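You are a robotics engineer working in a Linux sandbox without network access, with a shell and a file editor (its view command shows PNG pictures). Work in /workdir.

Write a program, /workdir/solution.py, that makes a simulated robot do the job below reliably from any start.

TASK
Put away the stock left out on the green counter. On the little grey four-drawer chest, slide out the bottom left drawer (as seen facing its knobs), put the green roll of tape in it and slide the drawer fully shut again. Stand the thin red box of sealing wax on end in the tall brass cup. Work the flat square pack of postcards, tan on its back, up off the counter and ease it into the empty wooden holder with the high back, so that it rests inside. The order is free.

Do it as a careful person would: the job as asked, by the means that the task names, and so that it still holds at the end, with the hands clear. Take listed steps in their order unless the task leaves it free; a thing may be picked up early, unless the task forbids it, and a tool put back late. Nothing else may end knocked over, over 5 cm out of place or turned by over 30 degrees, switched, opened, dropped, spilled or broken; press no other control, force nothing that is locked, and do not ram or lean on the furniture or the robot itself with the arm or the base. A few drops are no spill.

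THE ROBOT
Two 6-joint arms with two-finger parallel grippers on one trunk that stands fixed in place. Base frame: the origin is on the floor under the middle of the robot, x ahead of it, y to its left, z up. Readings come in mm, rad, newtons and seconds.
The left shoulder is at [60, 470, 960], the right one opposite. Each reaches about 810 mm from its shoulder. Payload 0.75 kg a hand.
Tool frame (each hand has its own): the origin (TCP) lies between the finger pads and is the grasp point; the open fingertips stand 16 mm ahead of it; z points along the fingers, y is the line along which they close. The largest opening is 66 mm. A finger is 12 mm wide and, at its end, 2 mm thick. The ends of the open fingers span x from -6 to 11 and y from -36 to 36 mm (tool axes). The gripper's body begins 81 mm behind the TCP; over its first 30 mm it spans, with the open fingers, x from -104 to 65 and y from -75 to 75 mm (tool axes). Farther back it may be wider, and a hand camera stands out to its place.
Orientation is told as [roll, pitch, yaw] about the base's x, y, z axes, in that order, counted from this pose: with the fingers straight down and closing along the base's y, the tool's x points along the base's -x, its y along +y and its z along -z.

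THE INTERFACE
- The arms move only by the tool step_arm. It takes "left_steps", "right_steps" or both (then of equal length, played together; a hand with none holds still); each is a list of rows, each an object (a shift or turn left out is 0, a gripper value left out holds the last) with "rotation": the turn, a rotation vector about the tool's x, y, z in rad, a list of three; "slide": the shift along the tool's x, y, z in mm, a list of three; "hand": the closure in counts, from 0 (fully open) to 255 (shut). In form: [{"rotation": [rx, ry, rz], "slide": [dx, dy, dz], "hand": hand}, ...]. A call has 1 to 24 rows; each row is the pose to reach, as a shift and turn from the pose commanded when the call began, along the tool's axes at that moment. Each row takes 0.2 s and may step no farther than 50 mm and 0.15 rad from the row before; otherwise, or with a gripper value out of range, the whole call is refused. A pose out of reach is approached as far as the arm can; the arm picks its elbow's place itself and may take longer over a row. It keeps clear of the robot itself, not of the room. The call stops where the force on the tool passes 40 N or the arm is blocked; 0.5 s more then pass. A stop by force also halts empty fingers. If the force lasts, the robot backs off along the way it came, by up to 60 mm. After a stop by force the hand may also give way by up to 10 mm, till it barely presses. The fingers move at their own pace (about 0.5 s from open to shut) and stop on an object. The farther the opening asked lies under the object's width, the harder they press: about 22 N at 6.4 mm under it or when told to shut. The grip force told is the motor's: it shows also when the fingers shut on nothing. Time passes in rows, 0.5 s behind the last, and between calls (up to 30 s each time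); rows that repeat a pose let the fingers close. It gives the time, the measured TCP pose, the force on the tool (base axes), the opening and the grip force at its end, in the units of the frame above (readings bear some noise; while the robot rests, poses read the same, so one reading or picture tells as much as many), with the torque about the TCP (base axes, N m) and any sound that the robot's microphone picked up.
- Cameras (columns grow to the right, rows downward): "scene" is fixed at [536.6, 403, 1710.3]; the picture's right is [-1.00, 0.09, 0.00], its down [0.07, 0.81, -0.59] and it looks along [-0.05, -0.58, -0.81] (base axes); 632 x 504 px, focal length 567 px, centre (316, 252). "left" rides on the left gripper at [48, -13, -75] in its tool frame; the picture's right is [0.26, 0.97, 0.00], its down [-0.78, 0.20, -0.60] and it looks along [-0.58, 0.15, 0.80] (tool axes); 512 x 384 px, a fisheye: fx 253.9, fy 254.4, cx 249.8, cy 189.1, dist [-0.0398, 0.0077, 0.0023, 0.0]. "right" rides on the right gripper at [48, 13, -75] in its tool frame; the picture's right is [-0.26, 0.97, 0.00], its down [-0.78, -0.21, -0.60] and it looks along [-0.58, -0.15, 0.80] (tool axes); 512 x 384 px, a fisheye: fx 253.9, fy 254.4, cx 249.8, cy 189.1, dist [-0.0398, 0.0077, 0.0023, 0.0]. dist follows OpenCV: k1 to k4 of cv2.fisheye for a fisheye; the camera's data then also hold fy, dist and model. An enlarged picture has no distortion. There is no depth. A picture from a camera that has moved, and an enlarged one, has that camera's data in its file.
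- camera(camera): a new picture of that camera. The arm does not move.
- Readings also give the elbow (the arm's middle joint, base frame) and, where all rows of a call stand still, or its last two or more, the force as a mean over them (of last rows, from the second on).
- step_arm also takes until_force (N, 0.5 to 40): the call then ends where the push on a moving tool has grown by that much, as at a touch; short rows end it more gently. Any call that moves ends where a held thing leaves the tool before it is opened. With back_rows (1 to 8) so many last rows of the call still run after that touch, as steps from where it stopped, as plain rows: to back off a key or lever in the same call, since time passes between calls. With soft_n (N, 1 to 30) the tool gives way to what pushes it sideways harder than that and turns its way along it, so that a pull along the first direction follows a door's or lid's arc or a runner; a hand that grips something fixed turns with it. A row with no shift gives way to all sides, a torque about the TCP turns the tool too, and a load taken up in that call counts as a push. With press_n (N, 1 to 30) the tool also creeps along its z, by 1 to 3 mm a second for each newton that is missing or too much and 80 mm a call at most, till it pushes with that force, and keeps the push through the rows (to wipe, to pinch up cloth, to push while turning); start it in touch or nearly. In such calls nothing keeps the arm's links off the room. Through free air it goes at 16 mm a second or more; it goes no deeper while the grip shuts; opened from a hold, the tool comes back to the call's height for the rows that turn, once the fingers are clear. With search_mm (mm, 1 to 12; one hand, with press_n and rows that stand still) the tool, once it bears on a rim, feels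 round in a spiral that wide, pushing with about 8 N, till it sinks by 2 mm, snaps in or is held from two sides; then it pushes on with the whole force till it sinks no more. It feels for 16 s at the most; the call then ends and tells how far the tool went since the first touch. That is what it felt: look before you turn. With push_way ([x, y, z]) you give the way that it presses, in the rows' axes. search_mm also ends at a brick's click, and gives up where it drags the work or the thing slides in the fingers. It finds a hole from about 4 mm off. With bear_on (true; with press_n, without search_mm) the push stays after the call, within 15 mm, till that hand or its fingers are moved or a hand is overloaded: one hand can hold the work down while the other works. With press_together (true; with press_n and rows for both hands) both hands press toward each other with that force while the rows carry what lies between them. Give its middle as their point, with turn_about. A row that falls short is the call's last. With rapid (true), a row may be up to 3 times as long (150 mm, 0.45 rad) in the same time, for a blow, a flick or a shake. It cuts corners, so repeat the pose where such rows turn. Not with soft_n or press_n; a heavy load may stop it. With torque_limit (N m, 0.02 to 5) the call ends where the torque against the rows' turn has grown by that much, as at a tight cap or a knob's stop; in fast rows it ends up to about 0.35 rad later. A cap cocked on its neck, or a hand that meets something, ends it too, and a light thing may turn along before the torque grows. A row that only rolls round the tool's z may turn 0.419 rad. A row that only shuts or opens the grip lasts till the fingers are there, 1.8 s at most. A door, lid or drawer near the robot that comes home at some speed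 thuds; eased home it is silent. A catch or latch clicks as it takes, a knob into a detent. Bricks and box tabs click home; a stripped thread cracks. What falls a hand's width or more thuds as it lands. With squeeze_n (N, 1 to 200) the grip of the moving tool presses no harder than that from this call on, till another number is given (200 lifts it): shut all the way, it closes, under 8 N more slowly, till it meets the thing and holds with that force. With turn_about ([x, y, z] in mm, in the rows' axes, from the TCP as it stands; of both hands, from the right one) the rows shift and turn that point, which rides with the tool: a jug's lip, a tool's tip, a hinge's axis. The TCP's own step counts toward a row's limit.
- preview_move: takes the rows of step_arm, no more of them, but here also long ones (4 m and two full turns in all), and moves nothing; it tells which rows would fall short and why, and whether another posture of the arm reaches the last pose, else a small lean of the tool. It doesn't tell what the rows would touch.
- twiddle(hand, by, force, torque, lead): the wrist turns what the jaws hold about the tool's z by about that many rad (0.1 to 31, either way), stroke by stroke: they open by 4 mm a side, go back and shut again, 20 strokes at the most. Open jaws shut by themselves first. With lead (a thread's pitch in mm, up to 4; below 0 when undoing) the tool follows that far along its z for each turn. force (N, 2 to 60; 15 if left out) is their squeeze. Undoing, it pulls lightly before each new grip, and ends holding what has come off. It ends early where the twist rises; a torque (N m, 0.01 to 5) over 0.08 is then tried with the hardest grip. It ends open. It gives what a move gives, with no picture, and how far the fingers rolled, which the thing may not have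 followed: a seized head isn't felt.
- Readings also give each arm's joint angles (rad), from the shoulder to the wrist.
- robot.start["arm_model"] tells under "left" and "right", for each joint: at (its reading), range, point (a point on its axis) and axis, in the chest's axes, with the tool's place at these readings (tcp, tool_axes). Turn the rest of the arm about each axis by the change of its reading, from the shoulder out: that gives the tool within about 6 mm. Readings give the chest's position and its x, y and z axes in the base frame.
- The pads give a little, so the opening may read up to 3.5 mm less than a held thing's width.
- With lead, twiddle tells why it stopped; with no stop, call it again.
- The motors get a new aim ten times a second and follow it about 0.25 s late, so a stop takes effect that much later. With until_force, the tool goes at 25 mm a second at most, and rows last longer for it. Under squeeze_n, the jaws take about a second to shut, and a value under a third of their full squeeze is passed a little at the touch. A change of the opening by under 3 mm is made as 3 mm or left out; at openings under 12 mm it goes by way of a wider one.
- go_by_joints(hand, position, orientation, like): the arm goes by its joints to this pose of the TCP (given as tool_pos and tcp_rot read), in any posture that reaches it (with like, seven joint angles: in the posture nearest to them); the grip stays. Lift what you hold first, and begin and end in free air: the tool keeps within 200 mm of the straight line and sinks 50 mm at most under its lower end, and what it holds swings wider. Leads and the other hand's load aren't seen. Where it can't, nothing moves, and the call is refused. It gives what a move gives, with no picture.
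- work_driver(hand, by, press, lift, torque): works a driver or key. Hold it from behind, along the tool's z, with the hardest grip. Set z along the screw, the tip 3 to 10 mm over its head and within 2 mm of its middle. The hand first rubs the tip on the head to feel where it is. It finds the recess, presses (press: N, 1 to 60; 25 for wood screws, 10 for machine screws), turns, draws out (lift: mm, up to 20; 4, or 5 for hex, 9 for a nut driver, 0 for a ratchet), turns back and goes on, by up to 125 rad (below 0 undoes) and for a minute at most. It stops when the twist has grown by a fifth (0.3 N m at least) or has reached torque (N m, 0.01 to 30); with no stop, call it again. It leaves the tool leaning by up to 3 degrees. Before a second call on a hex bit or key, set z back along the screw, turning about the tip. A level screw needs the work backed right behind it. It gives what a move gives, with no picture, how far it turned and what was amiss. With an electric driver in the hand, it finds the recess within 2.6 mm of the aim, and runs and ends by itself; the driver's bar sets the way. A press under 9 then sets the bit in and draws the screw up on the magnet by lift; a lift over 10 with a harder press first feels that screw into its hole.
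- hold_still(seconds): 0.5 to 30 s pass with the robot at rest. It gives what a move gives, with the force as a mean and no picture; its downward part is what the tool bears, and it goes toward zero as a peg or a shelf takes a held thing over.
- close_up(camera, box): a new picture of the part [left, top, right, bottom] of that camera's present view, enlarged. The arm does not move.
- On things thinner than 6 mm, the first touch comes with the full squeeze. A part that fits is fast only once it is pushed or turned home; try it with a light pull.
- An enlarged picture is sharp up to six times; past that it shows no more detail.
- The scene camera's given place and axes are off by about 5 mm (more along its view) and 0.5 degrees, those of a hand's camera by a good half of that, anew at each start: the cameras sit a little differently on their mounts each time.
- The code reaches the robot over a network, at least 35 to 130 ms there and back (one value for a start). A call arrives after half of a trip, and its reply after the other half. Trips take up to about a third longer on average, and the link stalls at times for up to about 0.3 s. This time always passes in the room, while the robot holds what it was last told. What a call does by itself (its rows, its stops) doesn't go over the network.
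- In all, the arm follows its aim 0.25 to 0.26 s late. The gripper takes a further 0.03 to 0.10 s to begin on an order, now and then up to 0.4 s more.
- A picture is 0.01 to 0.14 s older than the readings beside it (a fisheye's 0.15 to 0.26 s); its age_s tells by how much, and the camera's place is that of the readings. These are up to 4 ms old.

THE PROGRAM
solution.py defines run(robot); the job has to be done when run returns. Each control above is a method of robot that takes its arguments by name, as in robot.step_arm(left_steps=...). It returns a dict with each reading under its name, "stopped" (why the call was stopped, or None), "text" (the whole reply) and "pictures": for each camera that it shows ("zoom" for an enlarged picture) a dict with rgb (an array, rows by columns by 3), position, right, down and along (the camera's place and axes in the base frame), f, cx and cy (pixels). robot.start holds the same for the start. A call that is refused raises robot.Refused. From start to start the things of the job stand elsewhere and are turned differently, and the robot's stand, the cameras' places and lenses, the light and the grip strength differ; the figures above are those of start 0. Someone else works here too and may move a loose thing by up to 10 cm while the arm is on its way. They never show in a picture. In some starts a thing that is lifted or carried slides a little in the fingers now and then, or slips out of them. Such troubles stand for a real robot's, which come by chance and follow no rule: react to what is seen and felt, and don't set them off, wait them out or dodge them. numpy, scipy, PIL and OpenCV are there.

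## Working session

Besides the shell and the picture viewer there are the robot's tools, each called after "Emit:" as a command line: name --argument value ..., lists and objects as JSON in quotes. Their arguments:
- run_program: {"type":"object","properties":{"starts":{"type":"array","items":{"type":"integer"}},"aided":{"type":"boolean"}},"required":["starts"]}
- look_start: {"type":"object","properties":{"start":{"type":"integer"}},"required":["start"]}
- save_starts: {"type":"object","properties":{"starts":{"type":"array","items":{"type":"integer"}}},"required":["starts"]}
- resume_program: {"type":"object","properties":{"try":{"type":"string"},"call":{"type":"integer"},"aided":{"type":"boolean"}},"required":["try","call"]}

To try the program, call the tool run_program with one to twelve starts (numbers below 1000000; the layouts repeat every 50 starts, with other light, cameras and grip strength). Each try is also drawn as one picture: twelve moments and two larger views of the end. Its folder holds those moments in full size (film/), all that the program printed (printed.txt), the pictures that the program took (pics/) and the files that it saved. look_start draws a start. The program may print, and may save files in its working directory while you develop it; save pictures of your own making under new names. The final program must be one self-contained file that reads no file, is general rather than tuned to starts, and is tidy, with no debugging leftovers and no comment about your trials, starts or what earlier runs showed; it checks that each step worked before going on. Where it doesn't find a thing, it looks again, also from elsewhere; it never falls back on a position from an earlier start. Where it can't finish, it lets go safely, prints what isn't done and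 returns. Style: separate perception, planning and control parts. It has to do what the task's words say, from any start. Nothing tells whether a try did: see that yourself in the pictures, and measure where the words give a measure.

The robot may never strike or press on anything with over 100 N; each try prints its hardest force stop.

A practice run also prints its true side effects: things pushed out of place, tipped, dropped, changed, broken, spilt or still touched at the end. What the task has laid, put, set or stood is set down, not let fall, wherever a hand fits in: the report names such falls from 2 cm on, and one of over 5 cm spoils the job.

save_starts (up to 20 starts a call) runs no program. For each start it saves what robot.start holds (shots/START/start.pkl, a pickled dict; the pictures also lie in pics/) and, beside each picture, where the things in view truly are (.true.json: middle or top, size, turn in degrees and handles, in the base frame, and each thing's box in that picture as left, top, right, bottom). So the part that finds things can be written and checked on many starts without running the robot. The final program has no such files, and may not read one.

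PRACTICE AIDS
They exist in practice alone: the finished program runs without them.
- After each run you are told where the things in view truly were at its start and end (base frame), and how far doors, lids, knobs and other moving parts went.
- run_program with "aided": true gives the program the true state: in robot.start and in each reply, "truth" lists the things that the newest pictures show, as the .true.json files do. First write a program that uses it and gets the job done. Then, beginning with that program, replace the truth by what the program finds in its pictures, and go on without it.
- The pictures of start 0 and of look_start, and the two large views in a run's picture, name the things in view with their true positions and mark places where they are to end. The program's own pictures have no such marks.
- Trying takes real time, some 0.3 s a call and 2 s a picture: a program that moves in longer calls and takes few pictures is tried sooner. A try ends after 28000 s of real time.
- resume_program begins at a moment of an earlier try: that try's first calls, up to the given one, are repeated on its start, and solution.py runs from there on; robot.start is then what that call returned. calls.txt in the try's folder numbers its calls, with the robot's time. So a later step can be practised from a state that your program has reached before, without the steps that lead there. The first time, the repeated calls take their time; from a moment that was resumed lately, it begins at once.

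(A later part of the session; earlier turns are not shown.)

```bash
cd /workdir/dev; cat parts/p8*.py
```

```text
# ======================================================================================================
# The job
# ======================================================================================================

ATTEMPTS, ROUNDS = 4, 2
GOOD_MERIT = 92
NUDGED = np.array([1.5, 1.5, 0, 0, 0, 0.015])
IN_FINGERS = np.array([2, 0.5, 2, 0.015, 0.05, 0.015])
SLID_IN_FINGERS = np.array([6, 0.7, 6, 0.02, 0.12, 0.02])
ON_RUNNERS = np.array([3, 0.3, 0.3, 0.002, 0.002, 0.002])
# The plans, best first, by which each thing can be moved on the counter; they give a grasp or a shove.
WAYS_TO_MOVE = {
    "wax": [plan_wax_lift, functools.partial(plan_drag, name="wax")],
    "tape": [functools.partial(plan_tape_grasp, any_arm=True), functools.partial(plan_drag, name="tape")],
    "pack": [functools.partial(plan_drag, name="pack")],
    "cup": [plan_cup_push],
}


class Job:
    """The chores. Each goes by the present state of things, so it can be taken up again after a setback."""

    def __init__(self, robot):
        self.robot, self.belief = robot, Belief(robot.start)
        self.eyes = Eyes(robot, self.belief)
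        self.eyes.first_look()
        self.hands = {side: Hand(robot, self.belief, side) for side in ARMS}
        self.shoved = set()

    def work(self, chores):
        """Does the chores, going over them again if need be, and gives the names of those that are left."""
        for _ in range(ROUNDS):
            left = [name for name, chore in chores.items() if not self.attempt(chore)]
            if not left:
                break
        return left

    def attempt(self, chore):
        for count in range(ATTEMPTS):
            try:
                chore()
                return True
            except (Setback, self.robot.Refused) as setback:
                print(f"Setback: {setback}.")
                self.recover(keep_hold=count % 2 == 0 and not isinstance(setback, (NoRoom, NotFound)))
                if isinstance(setback, NotFound):
                    break
        return False

    def recover(self, keep_hold):
        """Notes what was lost, gets the hands clear and, unless told to keep it, lays down what they hold."""
        for side, hand in self.hands.items():
            with contextlib.suppress(Setback, self.robot.Refused):
                if self.belief.held(side) and hand.gap < EMPTY_GAP:
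                    self.give_up(self.belief.held(side))
                if hand.gripping and not self.belief.held(side):
                    hand.open(hand.gap + 14)
                if not hand.resting:
                    self.withdraw(hand)
        for side, hand in self.hands.items():
            with contextlib.suppress(Setback, self.robot.Refused):
                if self.belief.held(side) and not keep_hold:
                    self.put_down(hand)

    # ---- Chores

    def survey(self):
        self.rest()
        self.eyes.look("scene", *ARMS, watch=[name for name in COLOURS if not self.belief.parent(name)])

    def stow_wax(self):
        if self.awaits("wax"):
            self.find("cup")
            hand = self.holding("wax") or self.pick("wax", self.with_room("wax", plan_wax_grasp))
            self.set_in(hand, plan_wax_setting)

    def stow_tape(self):
        if self.awaits("tape"):
            self.slide_drawer(DRAWER_TRAVEL)
            hand = self.holding("tape") or self.pick("tape", self.with_room("tape", plan_tape_grasp))
            self.set_in(self.hand_over(hand) if hand.gap > TAPE_OUTER + TAPE_HALF else hand, plan_posting)

    def stow_pack(self):
        if self.awaits("pack"):
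            self.find("holder")
            hand = self.holding("pack") or self.peel_pack(*self.with_room("pack", plan_pack_grasp))
            self.set_in(hand, plan_pack_setting)

    def shut_drawer(self):
        self.slide_drawer(0)

    def clear_hands(self):
        for side, hand in self.hands.items():
            if self.belief.held(side):
                self.put_down(hand)
        self.rest()

    # ---- Skills

    def slide_drawer(self, extension):
        belief = self.belief
        if "drawer" not in belief.ties:
            self.find("chest")
            belief.put("drawer", DRAWER_SHUT, 0.2 * ON_RUNNERS, "chest")
        if abs(drawer_extension(belief) - extension) < 3:
            return
        if extension and before_drawer(belief, "tape", DRAWER_TRAVEL + 35, 60):
            self.make_handy("tape")
        in_the_way = "cup" if before_drawer(belief, "cup", 220, 125) and "cup" not in self.shoved else "tape"
        grasp = self.with_room(in_the_way, lambda belief, least=0: plan_knob_grasp(belief, extension, least))
        hand = self.reach("drawer", grasp)
        self.grip(hand, grasp, force=10)
        try:
            hand.move(belief["chest"] @ drawer_at(extension + (2 if extension else -4)) @ grasp.grip, step=3, within=None)
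        finally:
            self.leave_knob(hand, grasp)
        if abs(drawer_extension(belief) - extension) >= 3:
            raise Setback("the drawer has not slid all the way")

    def leave_knob(self, hand, grasp):
        """Lets go of the knob and sees how far the drawer is out."""
        belief = self.belief
        felt = DRAWER_SHUT[0, 3] - (inverse(belief["chest"]) @ hand.tool @ inverse(grasp.grip))[0, 3]
        poses = drawer_at([np.clip(felt, 0, DRAWER_TRAVEL), *np.linspace(0, DRAWER_TRAVEL, 7)])
        belief.put("drawer", poses[0], ON_RUNNERS, "chest")
        belief.loosen("chest", NUDGED)
        hand.open(KNOB_GAP)
        hand.move(backed(hand.tool, 45), step=10, within=None)
        views = self.eyes.look(hand.side, "close-up", closely=middle_of(belief, "drawer"))
        self.eyes.locate(views, "drawer", [Place(where, ON_RUNNERS, "chest") for where in poses])

    def hand_over(self, giver):
        """Passes the tape to the other hand, which takes it by its faces and so fits into the drawer with it."""
        self.rest()
        showing, grasp = plan_handover(self.belief, giver.side)
        giver.travel(showing)
        self.check_load(giver)
        taker = self.take("tape", grasp)
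        giver.open()
        giver.move(backed(giver.tool, 50), step=12, within=None)
        self.rest()
        self.check_load(taker)
        return taker

    def peel_pack(self, grasp, lifted, grip):
        """Hooks a finger under the pack's overhang, tips the pack up on its far edge and takes it by its faces."""
        hand = self.reach("pack", grasp, (35, 14))
        pack = self.belief["pack"]
        self.eyes.tumbled.add("pack")
        hand.shut(6)
        self.belief.put("pack", inverse(grip), SLID_IN_FINGERS, hand.side)
        with contextlib.suppress(Slipped):
            hand.move(pack @ lifted, step=4, within=None)
        hand.shut()
        hand.move(raised(pack @ lifted, 25), within=None)
        self.check_load(hand)
        return hand

    def shove(self, name, shove):
        """Moves a thing along the counter with the fingertips."""
        belief, hand, planned = self.belief, self.hands[shove.side], self.belief[name]
        clear, near, touching, *moving, leaving = shove.tools
        hand.open(shove.gap)
        hand.travel(clear)
        for tool, within in ((near, 2), (touching, None)):
            self.eyes.look(hand.side)
            self.insist(name, planned)
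            hand.move(tool, step=3, within=within)
        self.shoved.add(name)
        try:
            hand.move(*moving, step=4, within=None)
        finally:
            belief.put(name, moving[-1] @ inverse(touching) @ planned)
            belief.missing.add(name)
        hand.move(leaving, within=None)

    def with_room(self, name, plan):
        """The plan's outcome; where it finds no good way, the named thing is first moved to a handier place."""
        self.rest()
        try:
            return plan(self.belief, GOOD_MERIT)
        except NoRoom:
            if self.belief.knows(name) and not self.belief.parent(name):
                self.make_handy(name)
        self.rest()
        return plan(self.belief)

    def make_handy(self, name):
        """Moves a thing to a better place on the counter, if there is room for that."""
        for plan in WAYS_TO_MOVE[name]:
            try:
                way = plan(self.belief)
            except NoRoom:
                continue
            if isinstance(way, Shove):
                self.shove(name, way)
            else:
                self.put_down(self.pick(name, way))
            return self.find(name)

    def pick(self, name, grasp):
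        hand = self.take(name, grasp)
        hand.move(raised(hand.tool, 35), within=None)
        self.check_load(hand)
        return hand

    def take(self, name, grasp):
        hand = self.reach(name, grasp)
        self.grip(hand, grasp)
        self.belief.put(name, inverse(grasp.grip), IN_FINGERS, hand.side)
        self.eyes.tumbled.add(name)
        return hand

    def reach(self, name, grasp, stops=(STAND_OFF, 22)):
        """Brings the open fingers round a thing in stages, looking at it after each."""
        belief, hand = self.belief, self.hands[grasp.side]
        planned = belief[name]
        hand.open(grasp.gap)
        hand.travel(backed(planned @ grasp.grip, stops[0]))
        for back in (*stops[1:], 0, 0):
            self.eyes.look(hand.side, *["close-up"] * (back == stops[1]), closely=planned[:3, 3])
            self.insist(name, planned)
            hand.move(backed(belief[name] @ grasp.grip, back), step=6 if back else 4, within=4 if back else 1.5)
        return hand

    def set_in(self, hand, plan):
        """Brings a held thing into its container in stages, looking before each, and leaves it there."""
        belief, name = self.belief, self.belief.held(hand.side)
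        container = HOMES[name][0]
        self.rest()
        planned = belief[container]
        hand.travel(planned @ plan(belief, hand.side).tools[0])
        self.check_load(hand, planned[:3, 3])
        self.insist(container, planned)
        setting, hold = plan(belief, hand.side), belief.within_parent(name)
        hand.travel(belief[container] @ setting.tools[0])
        for count, tool in enumerate(setting.tools[1:], 2):
            self.check_load(hand, planned[:3, 3])
            self.insist(container, planned)
            slide = inverse(belief.within_parent(name)) @ hold
            if SHAPES[name].distance(carry(slide, SHAPES[name].skin)).max() > 7:
                raise Setback(f"the {name} has slid in the fingers")
            hand.move(belief[container] @ tool, step=4, within=2 if count < len(setting.tools) else None)
        self.let_go(hand, setting.gap)
        if setting.afterwards:
            hand.move(*belief[container] @ np.array(setting.afterwards), step=3, within=None)
        self.confirm(hand, name)

    def put_down(self, hand):
        tool = plan_put_down(self.belief, hand.side)
        hand.travel(raised(tool, 40))
        self.check_load(hand)
        hand.move(raised(tool, 10))
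        hand.move(tool, step=3, within=None)
        self.let_go(hand, hand.gap + 12)
        self.withdraw(hand)

    def let_go(self, hand, gap):
        name = self.belief.held(hand.side)
        self.belief.put(name, self.belief[name], LET_GO)
        hand.open(gap, rows=4)

    def withdraw(self, hand):
        hand.move(plan_way_out(self.belief, hand.side), within=None)

    def rest(self):
        """Takes the empty hands out of the way."""
        for side, hand in self.hands.items():
            if not hand.resting and not self.belief.held(side):
                hand.travel(plan_rest(self.belief, side))
                hand.open()
                hand.resting = True

    # ---- Looking and checking

    def holding(self, name):
        return self.hands.get(self.belief.parent(name))

    def awaits(self, name):
        """Whether a thing is still to be put away; if so, it is held or has just been seen."""
        if not self.belief.parent(name):
            self.find(name)
        return self.belief.parent(name) != HOMES[name][0]

    def find(self, name):
        """Makes sure where a thing is: by a look over the counter, else closely, else by a search from elsewhere."""
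        belief = self.belief
        spots = search_spots(belief, name)
        self.rest()
        evidence = self.eyes.look_for(name, "scene", "close-up", *ARMS, closely=spots[0])
        if evidence > (GOOD_EVIDENCE if belief.parent(name) else AMPLE_EVIDENCE):
            return
        for spot in spots:
            if not belief.knows(name):
                evidence = self.look_closely(name, spot)
            if belief.knows(name):
                closer = self.look_closely(name, middle_of(belief, name))
                if closer > 0 and closer + max(evidence, 0) / 2 > (ENOUGH_EVIDENCE if belief.parent(name) else GOOD_EVIDENCE):
                    return
            if name in belief.ties:
                self.give_up(name)
        raise NotFound(f"the {name} is not to be seen")

    def look_closely(self, name, point):
        side, tool = plan_lookout(self.belief, point)
        if not self.hands[OTHER[side]].resting:
            self.rest()
        self.hands[side].travel(tool)
        return self.eyes.look_for(name, side, "close-up", closely=point)

    def confirm(self, hand, name):
        """Withdraws the hand that has let go of a thing, and makes sure that the thing is in its place."""
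        belief, container = self.belief, HOMES[name][0]
        self.withdraw(hand)
        belief.put(name, inverse(belief[container]) @ belief[name], LET_GO, container)
        if self.eyes.look_for(name, hand.side, "close-up", closely=middle_of(belief, name)) < GOOD_EVIDENCE:
            self.find(name)
        if belief.parent(name) != container:
            raise Setback(f"the {name} is not in the {container}")

    def give_up(self, name):
        """Notes that a thing is no longer known to be where it was; from a hand or a container it may have fallen."""
        belief = self.belief
        if belief.parent(name):
            belief.put(name, shift(*belief[name][:2, 3], COUNTER_TOP) @ POSTURES[name][0][0])
        belief.missing.add(name)

    def insist(self, name, planned):
        """Breaks off an approach if a thing is no longer where it was when the approach was planned."""
        distance, angle = apart(planned, self.belief[name])
        if not self.belief.knows(name) or distance > 15 or angle > 0.15:
            raise Setback(f"the {name} has moved")

    def grip(self, hand, grasp, force=200):
        if abs(hand.shut(force) - grasp.width + 1) > 4.5:
            hand.open(grasp.gap)
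            raise Setback("the fingers did not meet what they should")

    def check_load(self, hand, closely=None):
        """Sees how a held thing sits in the fingers."""
        belief, name = self.belief, self.belief.held(hand.side)
        held = belief.within_parent(name)
        belief.loosen(name, 0.5 * IN_FINGERS)
        views = self.eyes.look(hand.side, "close-up", closely=belief[name][:3, 3] if closely is None else closely)
        swung = inverse(pinch(8)) @ spin(1, [0, -15, 15, -30, 30, -50, 50, -70, 70]) @ pinch(8) @ held
        self.eyes.locate(views, name, [Place(held, IN_FINGERS, hand.side),
                                       *(Place(where, SLID_IN_FINGERS, hand.side) for where in swung)])


def run(robot):
    job = Job(robot)
    chores = {"a look over the counter": job.survey, "the wax in the cup": job.stow_wax,
              "the tape in the drawer": job.stow_tape, "the drawer shut": job.shut_drawer,
              "the postcards in the holder": job.stow_pack, "the hands clear": job.clear_hands}
    for name in job.work(chores):
        print(f"Not done: {name}.")
```

```bash
cd /workdir/dev; cat parts/p4*.py
```

```text
# ======================================================================================================
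# Perception: finding things anywhere on the counter
# ======================================================================================================

# Lowest and highest brightness, redness and blueness, counted from the counter's own.
COLOURS = {
    "chest": ((-1.1, 0.12, -0.2), (0.5, 0.5, 0.08)),
    "holder": ((-2.2, 0.5, -0.52), (0.15, 1.4, 0.08)),
    "cup": ((-1.8, 0.05, -1.2), (0.1, 1.45, -0.27)),
    "pack": ((-0.5, 0.05, -0.35), (1.2, 1.15, 0.3)),
    "wax": ((-1.9, 0.6, -0.8), (0.5, 2.4, 0.0)),
    "tape": ((-1.2, 0.04, -0.3), (1.0, 0.55, 0.28)),
}
# The ways a thing can rest on the counter, the usual one first, each with the turns that tell apart.
POSTURES = {
    "chest": [(np.eye(4), range(-20, 21, 5))],
    "holder": [(np.eye(4), range(0, 360, 6))],
    "cup": [(np.eye(4), [0])],
    "pack": [(shift(z=PACK_HALF[2]), range(0, 180, 6))],
    "wax": [(shift(z=WAX_HALF[2]), range(0, 180, 6)), (shift(z=WAX_HALF[0]) @ spin(1, 90), range(0, 180, 6)),
            (shift(z=WAX_HALF[1]) @ spin(0, 90), range(0, 180, 15))],
    "tape": [(shift(z=TAPE_HALF), [0]), (shift(z=TAPE_OUTER) @ spin(0, 90), range(0, 180, 15))],
}
# The ways a dropped thing can lie propped on another, with one edge on the counter.
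PROPPED = {
    "wax": [spin(axis, tilt) @ spin(1, 90) for axis, tilt in ((0, 14), (0, 35), (0, 60), (1, 30), (1, 65))],
    "tape": list(spin(0, [25, 55])),
    "pack": list(spin(0, [14, 35, 65])),
}
# Where the stock belongs: the container, the height of its floor, and the x, y, yaws, tilts and turns it may rest at.
HOMES = {
    "wax": ("cup", CUP_FLOOR, range(-12, 13, 8), range(-12, 13, 8), range(0, 180, 15), (-25, 0, 25), [spin(0, 90)]),
    "tape": ("drawer", DRAWER_FLOOR, range(10, 57, 6), range(-21, 22, 7), range(0, 180, 15), (0, 90), [np.eye(4)]),
    "pack": ("holder", HOLDER_FLOOR, (-3, 3), range(-8, 41, 4), [90], range(10, 171, 5), [np.eye(4), spin(2, 90)]),
}
EVEN_SUPPORT = 0.33
REFUTED, ENOUGH_EVIDENCE, GOOD_EVIDENCE, AMPLE_EVIDENCE = -0.06, 0.12, 0.22, 0.7
NEARBY = 140.0
SQUARE = np.array([15, 15, 0, 0, 0, 0.005])
ASKEW = np.array([8, 8, 6, 0.15, 0.15, 0.15])

# A pose in the parent's frame (None is the base), and the doubt about it; the arguments of Belief.put.
Place = collections.namedtuple("Place", "where doubt parent", defaults=(ON_COUNTER, None))


@functools.cache
def berths(name):
    """Poses, in its container's frame, in which a thing can rest on that container's floor."""
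    container, floor, *ranges, turns = HOMES[name]
    x, y, yaw, tilt = grid(*ranges)
    poses = np.concatenate([shift(x, y) @ spin(2, yaw) @ spin(1, tilt) @ turned for turned in turns])
    skins = carry(poses, SHAPES[name].skin)
    lifts = floor - skins[..., 2].min(-1)
    fitting = SHAPES[container].distance(skins + (lifts[:, None, None] + 3) * Z).min(-1) > 1.5
    return (shift(z=lifts) @ poses)[fitting]


def find_counter(belief, views, xs, ys):
    """Places the counter, which stands square in front of the robot, at the best of these spots for its corner."""
    spots = np.stack(grid(xs, ys, [COUNTER_TOP]), -1)
    scores, tiles = np.zeros(len(spots)), spots[:, 0] // 50 * 1000 + spots[:, 1] // 50
    for view, tile in itertools.product(views, np.unique(tiles)):
        group = spots[tiles == tile]
        points, ways = own_outline(view, SHAPES["counter"], pose(group.mean(0)))
        pixels = view.project(points + (group - group.mean(0))[:, None])
        match = view.edge_match(pixels, view.normals(points, ways), 3)
        lengthwise = np.abs(ways[:, 1]) > 0.5
        shown = ~view.lookup(view.blind, pixels[:, lengthwise])
        scores[tiles == tile] += match[:, lengthwise].sum(1) / (shown.sum(1) + 20) + match[:, ~lengthwise].sum(1) / 50
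    belief.put("counter", pose(spots[scores.argmax()]), SQUARE)


def relative_tones(belief, view):
    """The picture's tones less those of the bare counter in it, or None if hardly any of that shows."""
    top = carry(belief["counter"], np.stack(grid(np.arange(10, 400, 15), np.arange(100, 940, 15), [0.5]), -1))
    top = top[view.shows(top)]
    bare = top[uncovered(view, top, belief.places(), None)]
    tones = cv2.blur(view.tones, (3, 3))
    return tones - np.median(view.lookup(tones, view.project(bare)), axis=0) if len(bare) > 15 else None


class Search:
    """Weighs and seeks things in pictures taken at one time, by their colours and their edges."""

    def __init__(self, belief, views):
        self.belief, self.views = belief, views
        self.tones = {view: relative_tones(belief, view) for view in views}

    def coloured(self, view, name):
        low, high = COLOURS[name]
        return ((self.tones[view] > low) & (self.tones[view] < high)).all(-1)

    def evidence(self, name, by_colour=True):
        """Fits a thing to the pictures; above zero they speak for its pose, below zero against it."""
        total = 0.0
        for view in self.views:
            sighting = fit(self.belief, view, [name], reaches=(5, 2)).get(name)
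            if sighting is None:
                continue
            merit = sighting.support
            if by_colour and self.tones[view] is not None:
                points = carry(self.belief[name], SHAPES[name].paint)
                points = points[view.shows(points) & uncovered(view, points, self.belief.places(), name)]
                if len(points) > 2:
                    merit *= min(1, 0.3 + view.lookup(self.coloured(view, name), view.project(points)).mean())
            breadth = np.linalg.eigvalsh(np.cov(view.project(sighting.points).T))[0]
            total += sighting.share * min(1, len(sighting.points) / 25) * min(1, breadth / 16) * (merit - EVEN_SUPPORT)
        return total

    def weigh(self, name, place=None):
        """The evidence for a thing's believed place, or for another, and that place refined; the belief is kept."""
        before = self.belief.save()
        if place:
            self.belief.put(name, *place)
        parent = self.belief.parent(name)
        doubt = place.doubt if place else LET_GO if parent else ON_COUNTER
        for view in self.views if doubt is not ON_COUNTER else ():
            best_fit(self.belief, view, [name])
        evidence = self.evidence(name)
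        place = Place(self.belief.within_parent(name), doubt, parent)
        self.belief.restore(before)
        return evidence, place

    def choose(self, name, places):
        """Puts a thing at the likeliest of these places, the first being favoured, and gives the evidence for it."""
        before, outcomes = self.belief.save(), []
        for place in places:
            self.belief.restore(before)
            self.belief.put(name, *place)
            for view in self.views:
                best_fit(self.belief, view, [name])
            outcomes.append((self.evidence(name, by_colour=False) - 0.08 * bool(outcomes), self.belief.save()))
            if outcomes[0][0] > AMPLE_EVIDENCE / 2:
                break
        evidence, after = max(outcomes, key=lambda outcome: outcome[0])
        self.belief.restore(after)
        return evidence

    def seek(self, name, tumbled):
        """The best evidence for any resting place of a thing, and that place."""
        places = self._on_counter(name, POSTURES[name][:None if tumbled else 1], ON_COUNTER)
        if tumbled and self.belief.knows(HOMES[name][0]):
            places += [place for view in self.views for place in self._berths(view, name)]
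        return self._likeliest(name, places)

    def seek_propped(self, name):
        """Like seek, for a thing that lies askew on another; that is rare, so it counts less."""
        postures = [(shift(z=-carry(turned, SHAPES[name].skin)[:, 2].min()) @ turned, range(0, 360, 8))
                    for turned in PROPPED[name]]
        evidence, place = self._likeliest(name, self._on_counter(name, postures, ASKEW))
        return evidence - ENOUGH_EVIDENCE, place

    def _likeliest(self, name, places):
        """Places far from where the thing was last count less."""
        belief, outcomes = self.belief, [(0.0, None)]
        last = belief[name][:3, 3] if name in belief.ties else None
        for evidence, place in (self.weigh(name, place) for place in places):
            point = (belief[place.parent] @ place.where if place.parent else place.where)[:3, 3]
            outcomes.append((evidence - 0.15 * (last is not None and length((point - last)[:2]) > NEARBY), place))
        return max(outcomes, key=lambda outcome: outcome[0])

    def _on_counter(self, name, postures, doubt):
        return [Place(where, doubt) for view in self.views if self.tones[view] is not None
                for posture in postures for where in self._candidates(view, name, *posture)]

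    def _berths(self, view, name, count=3):
        view.pose = self.belief[view.camera + " camera"]
        container = HOMES[name][0]
        frame = self.belief[container]
        walls = {part: self.belief[part] for part in (container, self.belief.parent(container)) if part}
        if not view.shows(carry(frame, SHAPES[container].skin)).any():
            return []
        scores = []
        for where in berths(name):
            points, ways = own_outline(view, SHAPES[name], frame @ where)
            seen = view.shows(points) & uncovered(view, points, walls, name)
            match = view.edge_match(view.project(points), view.normals(points, ways), 2.5 / view.pixel_size(frame[:3, 3]))
            scores.append(match[seen].sum() / (seen.sum() + 0.2 * len(seen)))
        return [Place(berths(name)[best], LET_GO, container) for best in np.argsort(scores)[::-1][:count]]

    def _candidates(self, view, name, posture, yaws, count=3):
        view.pose = self.belief[view.camera + " camera"]
        spots = carry(self.belief["counter"], np.stack(grid(np.arange(0, 520, 4), np.arange(60, 940, 4), [0]), -1))
        hidden = view.blind.copy()
        others = {other: where for other, where in self.belief.places().items() if other != name}
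        for other, where in others.items():
            if other != "counter":
                hidden |= view.silhouette(SHAPES[other], where)
        coloured = self.coloured(view, name) & ~hidden
        probes = posture[:3, 3] + np.array([[-18, 0, 0], [0, 0, 0], [18, 0, 0]]) if name == "tape" else \
            carry(posture, SHAPES[name].paint.mean(0, keepdims=True))
        spots = spots[view.lookup(coloured, view.project(spots[:, None] + probes)).any(1)]
        for other, where in others.items():
            spots = spots[SHAPES[other].distance(carry(inverse(where), spots + 15 * Z)) > 6]
        found = [entry for yaw in yaws
                 for entry in self._score(view, SHAPES[name], spin(2, yaw) @ posture, spots, coloured, hidden)]
        chosen = []
        for _, where in sorted(found, key=lambda entry: -entry[0]):
            if len(chosen) < count and all(max(np.array(apart(where, other)) / (15, 0.3)) > 1 for other in chosen):
                chosen.append(where)
        return chosen

    @staticmethod
    def _score(view, shape, posture, spots, coloured, hidden):
        """The best spot for a posture, and its score, in each part of the counter that has the thing's colour."""
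        pixels = view.project(spots[:, None] + carry(posture, shape.paint))
        share = view.lookup(coloured, pixels).mean(1) / np.maximum(1 - view.lookup(hidden, pixels).mean(1), 0.4)
        spots, share = spots[share > 0.65], share[share > 0.65]
        tiles = spots[:, 0] // 80 * 1000 + spots[:, 1] // 80
        for tile in np.unique(tiles):
            group = spots[tiles == tile]
            middle = group.mean(0)
            points, ways = own_outline(view, shape, pose(middle) @ posture, spacing=7)
            match = view.edge_match(view.project(points + (group - middle)[:, None]), view.normals(points, ways),
                                    3.5 / view.pixel_size(middle))
            scores = match.mean(1) + 0.2 * share[tiles == tile]
            yield scores.max(), pose(group[scores.argmax()]) @ posture


class Eyes:
    """Takes pictures and keeps the belief in line with them."""

    def __init__(self, robot, belief):
        self.robot, self.belief = robot, belief
        self.tumbled = set()

    def first_look(self):
        """Finds the counter and the things in the start's pictures and calibrates the hand cameras on the fingers."""
        belief, pictures = self.belief, self.robot.start["pictures"]
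        for side in ARMS:
            best_fit(belief, View(side, pictures[side], belief), [side])
        views = [View(camera, pictures[camera], belief) for camera in ("scene", *ARMS)]
        untouched = belief.save()
        find_counter(belief, views[:1], np.arange(150, 450, 5), np.arange(-900, -350, 5))
        self.take_in(views[:1], COLOURS)
        self.track(views[1:])
        x, y = belief["counter"][:2, 3]
        find_counter(belief, views, x + np.arange(-72, 73, 4), y + np.arange(-150, 150, 4))
        places = belief.places()
        belief.restore(untouched)
        for name, where in places.items():
            belief.put(name, where, SQUARE if name == "counter" else ON_COUNTER)
        self.take_in(views, COLOURS)

    def look(self, *cameras, closely=None, watch=()):
        """Looks with the cameras and gives the views; "close-up" is the scene camera enlarged on a point."""
        views = [self.view(camera, closely) for camera in cameras]
        self.take_in(views, watch)
        return views

    def look_for(self, name, *cameras, closely=None):
        """Like look, but seeks one thing all over the pictures and gives the evidence for where it then is."""
        return self.take_in([self.view(camera, closely) for camera in cameras], [name])[name]

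    def locate(self, views, name, places):
        """Settles where a thing is that doesn't simply lie on the counter; see Search.choose."""
        return Search(self.belief, views).choose(name, places)

    def view(self, camera, closely=None):
        if camera != "close-up":
            return View(camera, self.robot.camera(camera=camera)["pictures"][camera], self.belief)
        whole = View("scene", self.robot.start["pictures"]["scene"], self.belief)
        half = np.minimum(np.array([175, 140]) / whole.pixel_size(closely), whole.size / 2)
        middle = np.clip(whole.project(closely), half, whole.size - half)
        reply = self.robot.close_up(camera="scene", box=[int(edge) for edge in np.r_[middle - half, middle + half]])
        return View("scene", reply["pictures"]["zoom"], self.belief)

    def track(self, views):
        """Fits all known things to each picture, leaving out those that it doesn't bear out; gives their names."""
        belief, doubtful = self.belief, set()
        for view in views:
            before = belief.save()
            parts = best_fit(belief, view, list(belief.places()))
            weak = {name for name, part in parts.items() if part.support < EVEN_SUPPORT}
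            if weak:
                belief.restore(before)
                best_fit(belief, view, [name for name in parts if name not in weak])
            doubtful |= weak
        return doubtful

    def take_in(self, views, watch=()):
        """Updates the belief. Watched, doubtful and missing things are sought anew; gives the evidence for each."""
        belief, before = self.belief, self.belief.save()
        doubtful = self.track(views)
        search, evidence, changes = Search(belief, views), {}, {}
        for name in COLOURS:
            if name not in watch and (belief.parent(name) or belief.knows(name) and name not in doubtful):
                continue
            evidence[name], place = search.weigh(name) if name in belief.ties else (0.0, None)
            if name not in watch and belief.knows(name) and evidence[name] > REFUTED:
                continue
            enough = ENOUGH_EVIDENCE if name in watch else GOOD_EVIDENCE
            better, elsewhere = search.seek(name, name in self.tumbled)
            if name in watch and name in self.tumbled and max(better, evidence[name]) < AMPLE_EVIDENCE:
                better, elsewhere = max((better, elsewhere), search.seek_propped(name), key=lambda outcome: outcome[0])
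            if better > max(enough, 1.15 * evidence[name] + 0.04):
                evidence[name], changes[name] = better, elsewhere
                belief.put(name, *elsewhere)
            elif evidence[name] > enough and name in belief.missing:
                changes[name] = place
                belief.put(name, *place)
            elif evidence[name] < REFUTED and belief.knows(name):
                changes[name] = None
                belief.missing.add(name)
        if changes:
            belief.restore(before)
            for name, place in changes.items():
                if place:
                    belief.put(name, *place)
                else:
                    belief.missing.add(name)
            self.track(views)
        return evidence
```

```bash
cd /workdir/dev; cat parts/p5*.py; cat parts/p7*.py
```

```text
# ======================================================================================================
# Planning: room to move, and ways through it
# ======================================================================================================

BODY_MARGIN = 8.0
ARM_MARGIN = 15.0
TRAVEL_MARGIN = 22.0
AMPLE = 30.0
JOINT_REACH = np.array([600, 600, 450, 170, 200, 110])
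CHANCE = np.random.default_rng(0)


def joint_line(corners, step):
    """Joint angles along straight lines through the corners (the first left out), about a step of the hand apart."""
    return np.concatenate([np.linspace(a, b, int(length((b - a) * JOINT_REACH) / step) + 2)[1:]
                           for a, b in zip(corners, corners[1:])])


def distance_from(belief, name):
    into = inverse(belief[name])
    return lambda points: SHAPES[name].distance(carry(into, points))


def least_distance(obstacles, centres, radii):
    """For each row of balls, their least distance from the obstacles, up to AMPLE."""
    middles, least = centres.mean(0), np.full(len(centres), AMPLE)
    reaches = radii + length(centres - middles).max(0) + AMPLE
    for distance in obstacles:
        near = distance(middles) < reaches
        if near.any():
            least = np.minimum(least, (distance(centres[:, near]) - radii[near]).min(-1))
    return least


class Room:
    """What one arm has to keep clear of, with its fingers opened to a gap and with or without what it holds."""

    def __init__(self, belief, side, gap=None, load=True, ignore=()):
        self.belief, self.side, self.arm = belief, side, ARMS[side]
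        self.flex, self.offsets = from_twist(belief.state(side)), belief.state(side + " joints").copy()
        held = belief.held(side)
        self.bare = self.arm.hand_balls(belief.gap[side] if gap is None else gap)
        self.balls = self.bare.copy()
        self.balls[-len(self.arm.body):, 3] += BODY_MARGIN
        if held and load:
            skin = carry(inverse(belief[side]) @ belief[held], SHAPES[held].skin)
            self.balls = np.r_[self.balls, np.c_[skin, np.zeros(len(skin))]]
        centres, radii = belief.balls(OTHER[side])
        self.obstacles = [ROBOT_STAND.distance]
        if OTHER[side] not in ignore:
            self.obstacles.append(lambda points: (length(points[..., None, :] - centres) - radii).min(-1) - ARM_MARGIN)
        self.obstacles += [distance_from(belief, name) for name in belief.things()
                           if name not in (*ignore, held) and belief.parent(name) not in ignore]

    def joints(self, tools):
        return self.arm.solve(tools @ inverse(self.flex))

    def clearance(self, q):
        """The least distance from anything, for each row of joint angles.

        The robot itself refuses to go near its stand, and it judges that by its uncorrected readings.
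        """
        links, link_radii = self.arm.link_balls(q)
        centres = np.concatenate([links, carry(self.arm.tool(q) @ self.flex, self.balls[:, :3])], -2)
        as_read = carry(self.arm.tool(q - self.offsets), self.bare[:, :3])
        return np.minimum(least_distance(self.obstacles, centres, np.r_[link_radii + BODY_MARGIN, self.balls[:, 3]]),
                          least_distance([ROBOT_STAND.distance], as_read, self.bare[:, 3] + BODY_MARGIN))

    def ease(self, *stages, margin=0):
        """For each candidate, the least of its stages' clearances over the margin and joint leeways (0.01 rad = 1 mm).

        The stages follow each other, so no joint may have to go the long way round between them.
        """
        joints = [self.joints(tools) for tools in stages]
        ease = 100 * np.min([np.minimum(self.arm.leeway(q), 2.5 - np.abs(q - joints[0]).max(-1)) for q in joints], axis=0)
        for q in joints:
            open_still = np.flatnonzero(ease > 0)
            for first in range(0, len(open_still), 400):
                chunk = open_still[first:first + 400]
                ease[chunk] = np.minimum(ease[chunk], self.clearance(q[chunk]) - margin)
        return ease

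    def effort(self, tools):
        """A small cost for the way from where the arm is."""
        return length((self.joints(tools) - self.belief.links(self.side)) * JOINT_REACH) / 200

    def run(self, tools, ways, margin, most, step=4.0):
        """How far each tool pose can go along its way with this ease; below zero if it lacks that from the start."""
        spare = self.ease(tools, margin=margin)
        run, going = np.minimum(spare, 0), np.flatnonzero(spare > 0)
        for distance in np.arange(step, most + step, step):
            ahead = self.ease(pose(distance * ways[going]) @ tools[going], margin=margin)
            run[going] += step * spare[going] / (spare[going] - np.minimum(ahead, 0))
            spare[going] = ahead
            going = going[ahead > 0]
        return run

    def route(self, goal):
        """Corners of a free way in joint space from where the arm is to the goal; straight if that will do."""
        start = self.belief.links(self.side)
        ways = [[start, goal]]
        for spread, count in itertools.product((0.12, 0.25, 0.45), (1, 2)):
            for _ in range(60):
                mixes = np.sort(CHANCE.uniform(0, 1, (count, 1)), axis=0)
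                vias = start + (goal - start) * mixes + spread * (CHANCE.normal(size=(count, 6)) - np.eye(6)[1])
                if self.arm.leeway(vias).min() > 0:
                    ways.append([start, *vias, goal])
        ways.sort(key=lambda corners: length(np.diff(corners, axis=0) * JOINT_REACH).sum())
        ends = self.clearance(np.array([start, goal]))
        for corners in ways:
            path = joint_line(corners, 25)
            from_ends = length((path[:, None] - [start, goal]) * JOINT_REACH)
            if (self.clearance(path) > np.minimum((ends - 2 + 0.15 * from_ends).min(1), TRAVEL_MARGIN)).all():
                return corners
        raise Setback(f"the {self.side} arm has no free way")


def optimise(merit, bounds, rounds=10, count=160):
    """The best values within their bounds and their merit, by the cross-entropy method; merit takes an array of each."""
    low, high = np.transpose(bounds)
    samples = CHANCE.uniform(low, high, (8 * count, len(low)))
    for _ in range(rounds):
        merits = merit(*samples.T)
        best = samples[np.argsort(-merits)[:count // 8]]
        fresh = CHANCE.multivariate_normal(best[:count // 16].mean(0), 1.5 * np.atleast_2d(np.cov(best.T)), count)
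        samples = np.r_[best[:count // 16], np.clip(fresh, low, high)]
    return merits.max(), best[0]


def best_plan(what, merit, bounds, *choices, least=0):
    """The choices and values, in that order, with the most merit, which has to pass the least."""
    outcomes = [(*optimise(functools.partial(merit, *chosen), bounds), chosen) for chosen in itertools.product(*choices)]
    most, values, chosen = max(outcomes, key=lambda outcome: outcome[0])
    if most <= least:
        raise NoRoom(f"there is no room to {what}")
    return (*chosen, *values)


def rated(ease, cost, enough=8.0):
    """Merit of a candidate: more for ease up to enough, less for cost, and not above zero without room."""
    return np.where(ease > 0, np.maximum(100 + 2 * np.minimum(ease, enough) - cost, 1), ease)


def heading_to(side, point):
    return azimuth(point - ARMS[side].shoulder)


def backed(tools, distance):
    return tools @ shift(z=-distance)


def raised(poses, height):
    return shift(z=height) @ poses


def pinch(depth=0):
    """The tool's pose from a point that lies between its pads, this far behind the fingertips."""
    return shift(-3.5, 0, depth - FINGERTIP)


# ======================================================================================================
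# Control: one arm and its gripper
# ======================================================================================================

STILL = np.array([1, 1.5, 2, 3, 3, 6]) / 1000
GENTLE_ROW = np.array([20, 12, 12, 30, 30, 40]) / 1000
TWIST_WEIGHTS = np.array([1, 1, 1, 40, 40, 40])
MOST_ROWS = 24
EMPTY_GAP = 3.0
HELD_UP = 16.0


class Hand:
    """Moves an arm so that its tool, as the belief has it, goes where it is told.

    The joints stick: each rests off its command, to one side after moving up and to the other after moving
    down. Commands lead by that lag, which is learnt as the arm goes, and by the play of the gears.
    """

    def __init__(self, robot, belief, side):
        self.robot, self.belief, self.side, self.arm = robot, belief, side, ARMS[side]
        self.reply, self.command, self.lag_error = robot.start, None, np.zeros((2, 6))
        self.resting = self.gripping = False
        self._anchor()

    @property
    def tool(self):
        return self.belief[self.side]

    @property
    def gap(self):
        return self.belief.gap[self.side]

    def room(self, **how):
        return Room(self.belief, self.side, **how)

    def travel(self, tool):
        """Goes to a pose by any free way."""
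        room = self.room()
        self._follow(joint_line(room.route(room.joints(tool)), 40), gently=False)

    def move(self, *tools, step=6.0, within=2.0):
        """Goes straight through the poses and trims the last one; within=None is for moves that touch things."""
        tools = (self.tool, *tools)
        path = self.room().joints(np.concatenate([between(a, b, step) for a, b in zip(tools, tools[1:])]))
        if self.arm.leeway(path).min() < -0.09:
            raise Setback(f"the {self.side} arm cannot reach")
        learnt = self.lag_error.copy()
        self._follow(path, learn=within is not None)
        if within is not None and (miss := self._trim(tools[-1], path[-1], within)) > within:
            self.lag_error = learnt
            if miss > HELD_UP:
                raise Setback(f"the {self.side} arm is held up")

    def open(self, gap=FULL_GAP, rows=2):
        """Opens or narrows the fingers to a gap, the more slowly the more rows it takes."""
        gaps, self.gripping = np.linspace(self.gap, gap, rows + 1)[1:], False
        self._call([{"hand": int(np.clip(255 * (1 - part / FULL_GAP), 0, 255))} for part in gaps], squeeze_n=200)

    def shut(self, force=200):
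        """Shuts the fingers and gives the gap at which they stop."""
        self.gripping = True
        self._call([{"hand": 255}] * 3, squeeze_n=force)
        return self.gap

    def _trim(self, tool, joints, within):
        """Nudges the tool nearer to a pose, sparing the stickiest joints if it can; gives by how much it still misses."""
        for left in range(4, -1, -1):
            links = self.belief.links(self.side)
            error = TWIST_WEIGHTS * to_twist(inverse(self.tool) @ tool)
            if not left or not within < length(error) < HELD_UP:
                return length(error)
            effects = TWIST_WEIGHTS[:, None] * adjoint(inverse(self.tool)) @ self.arm.jacobian(links)
            change = np.linalg.pinv(effects * [1, 0, 0, 1, 1, 1], rcond=1e-3) @ error
            self._follow([links + change if length(effects @ change - error) < 0.75 * within else joints])

    def _lag(self, motors, ways):
        up, down = self.arm.dead_band(motors) + self.lag_error
        return (up + down) / 2 + ways * (up - down) / 2

    def _follow(self, path, gently=True, learn=True):
        """Runs through true joint angles."""
        belief, side = self.belief, self.side
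        reached, motors, ways = belief.links(side), belief.motors[side], np.zeros(6)
        turning, commands, self.resting = motors, [self.arm.solve(self.command)], False
        for goal in path:
            change = goal - reached
            moving = (np.abs(change) > STILL) | (np.sign(change) == ways)
            turning = np.where(moving & (np.sign(change) == -ways), motors, turning)
            reached, ways = np.where(moving, goal, reached), np.where(moving, np.sign(change), ways)
            motors = np.where(moving, goal - belief.state(side + " joints") + belief.play(side) * ways, motors)
            commands.append(motors - self._lag(motors, ways))
        if gently:
            rows = int((np.abs(commands[-1] - commands[-2]) / GENTLE_ROW).max()) + 2
            commands[-2:] = np.linspace(commands[-2], commands[-1], rows)
        belief.moved(side, turning)
        self._drive(commands[1:])
        if gently and learn:
            self.lag_error += 0.5 * np.clip(belief.motors[side] - motors, -0.012, 0.012) * [ways > 0, ways < 0]

    def _drive(self, commands):
        tools = [self.command]
        for tool in self.arm.tool(np.array(commands)):
            distance, angle = apart(tools[-1], tool)
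            tools += list(between(tools[-1], tool, 28)) if distance > 48 or angle > 0.14 else [tool]
        for first in range(1, len(tools), MOST_ROWS):
            batch = tools[first:first + MOST_ROWS]
            twists = [to_twist(inverse(self.command) @ tool) for tool in batch]
            self._call([{"slide": twist[:3].tolist(), "rotation": twist[3:].tolist()} for twist in twists])
            self.command = batch[-1]
            for side in ARMS:
                if self.belief.held(side) and self.belief.gap[side] < EMPTY_GAP:
                    raise Slipped(f"the {self.belief.held(side)} has slipped out")

    def _call(self, rows, **options):
        self._read(self.robot.step_arm(**{self.side + "_steps": rows}, **options))
        stopped = "out of reach" if "out of reach" in self.reply["text"] else self.reply["stopped"]
        if stopped:
            self._anchor()
            raise (Slipped if "left the tool" in stopped else Setback)(f"the {self.side} arm was stopped: {stopped}")

    def _anchor(self):
        """Gives the arm a known command under which it stays where it is."""
        motors = self.belief.motors[self.side]
        self.command = self.arm.tool(motors - self._lag(motors, 0))
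        orientation = Rotation.from_matrix(self.command[:3, :3] @ FINGERS_DOWN).as_euler("xyz")
        try:
            self._read(self.robot.go_by_joints(hand=self.side, position=self.command[:3, 3].tolist(),
                                               orientation=orientation.tolist(), like=self.reply[self.side + "_joint angles"]))
        except self.robot.Refused:
            self.command = self.arm.tool(motors)

    def _read(self, reply):
        self.reply = reply
        for side, arm in ARMS.items():
            self.belief.moved(side, arm.from_reading(reply[side + "_joint angles"]))
            self.belief.gap[side] = reply[side + "_opening"]
```

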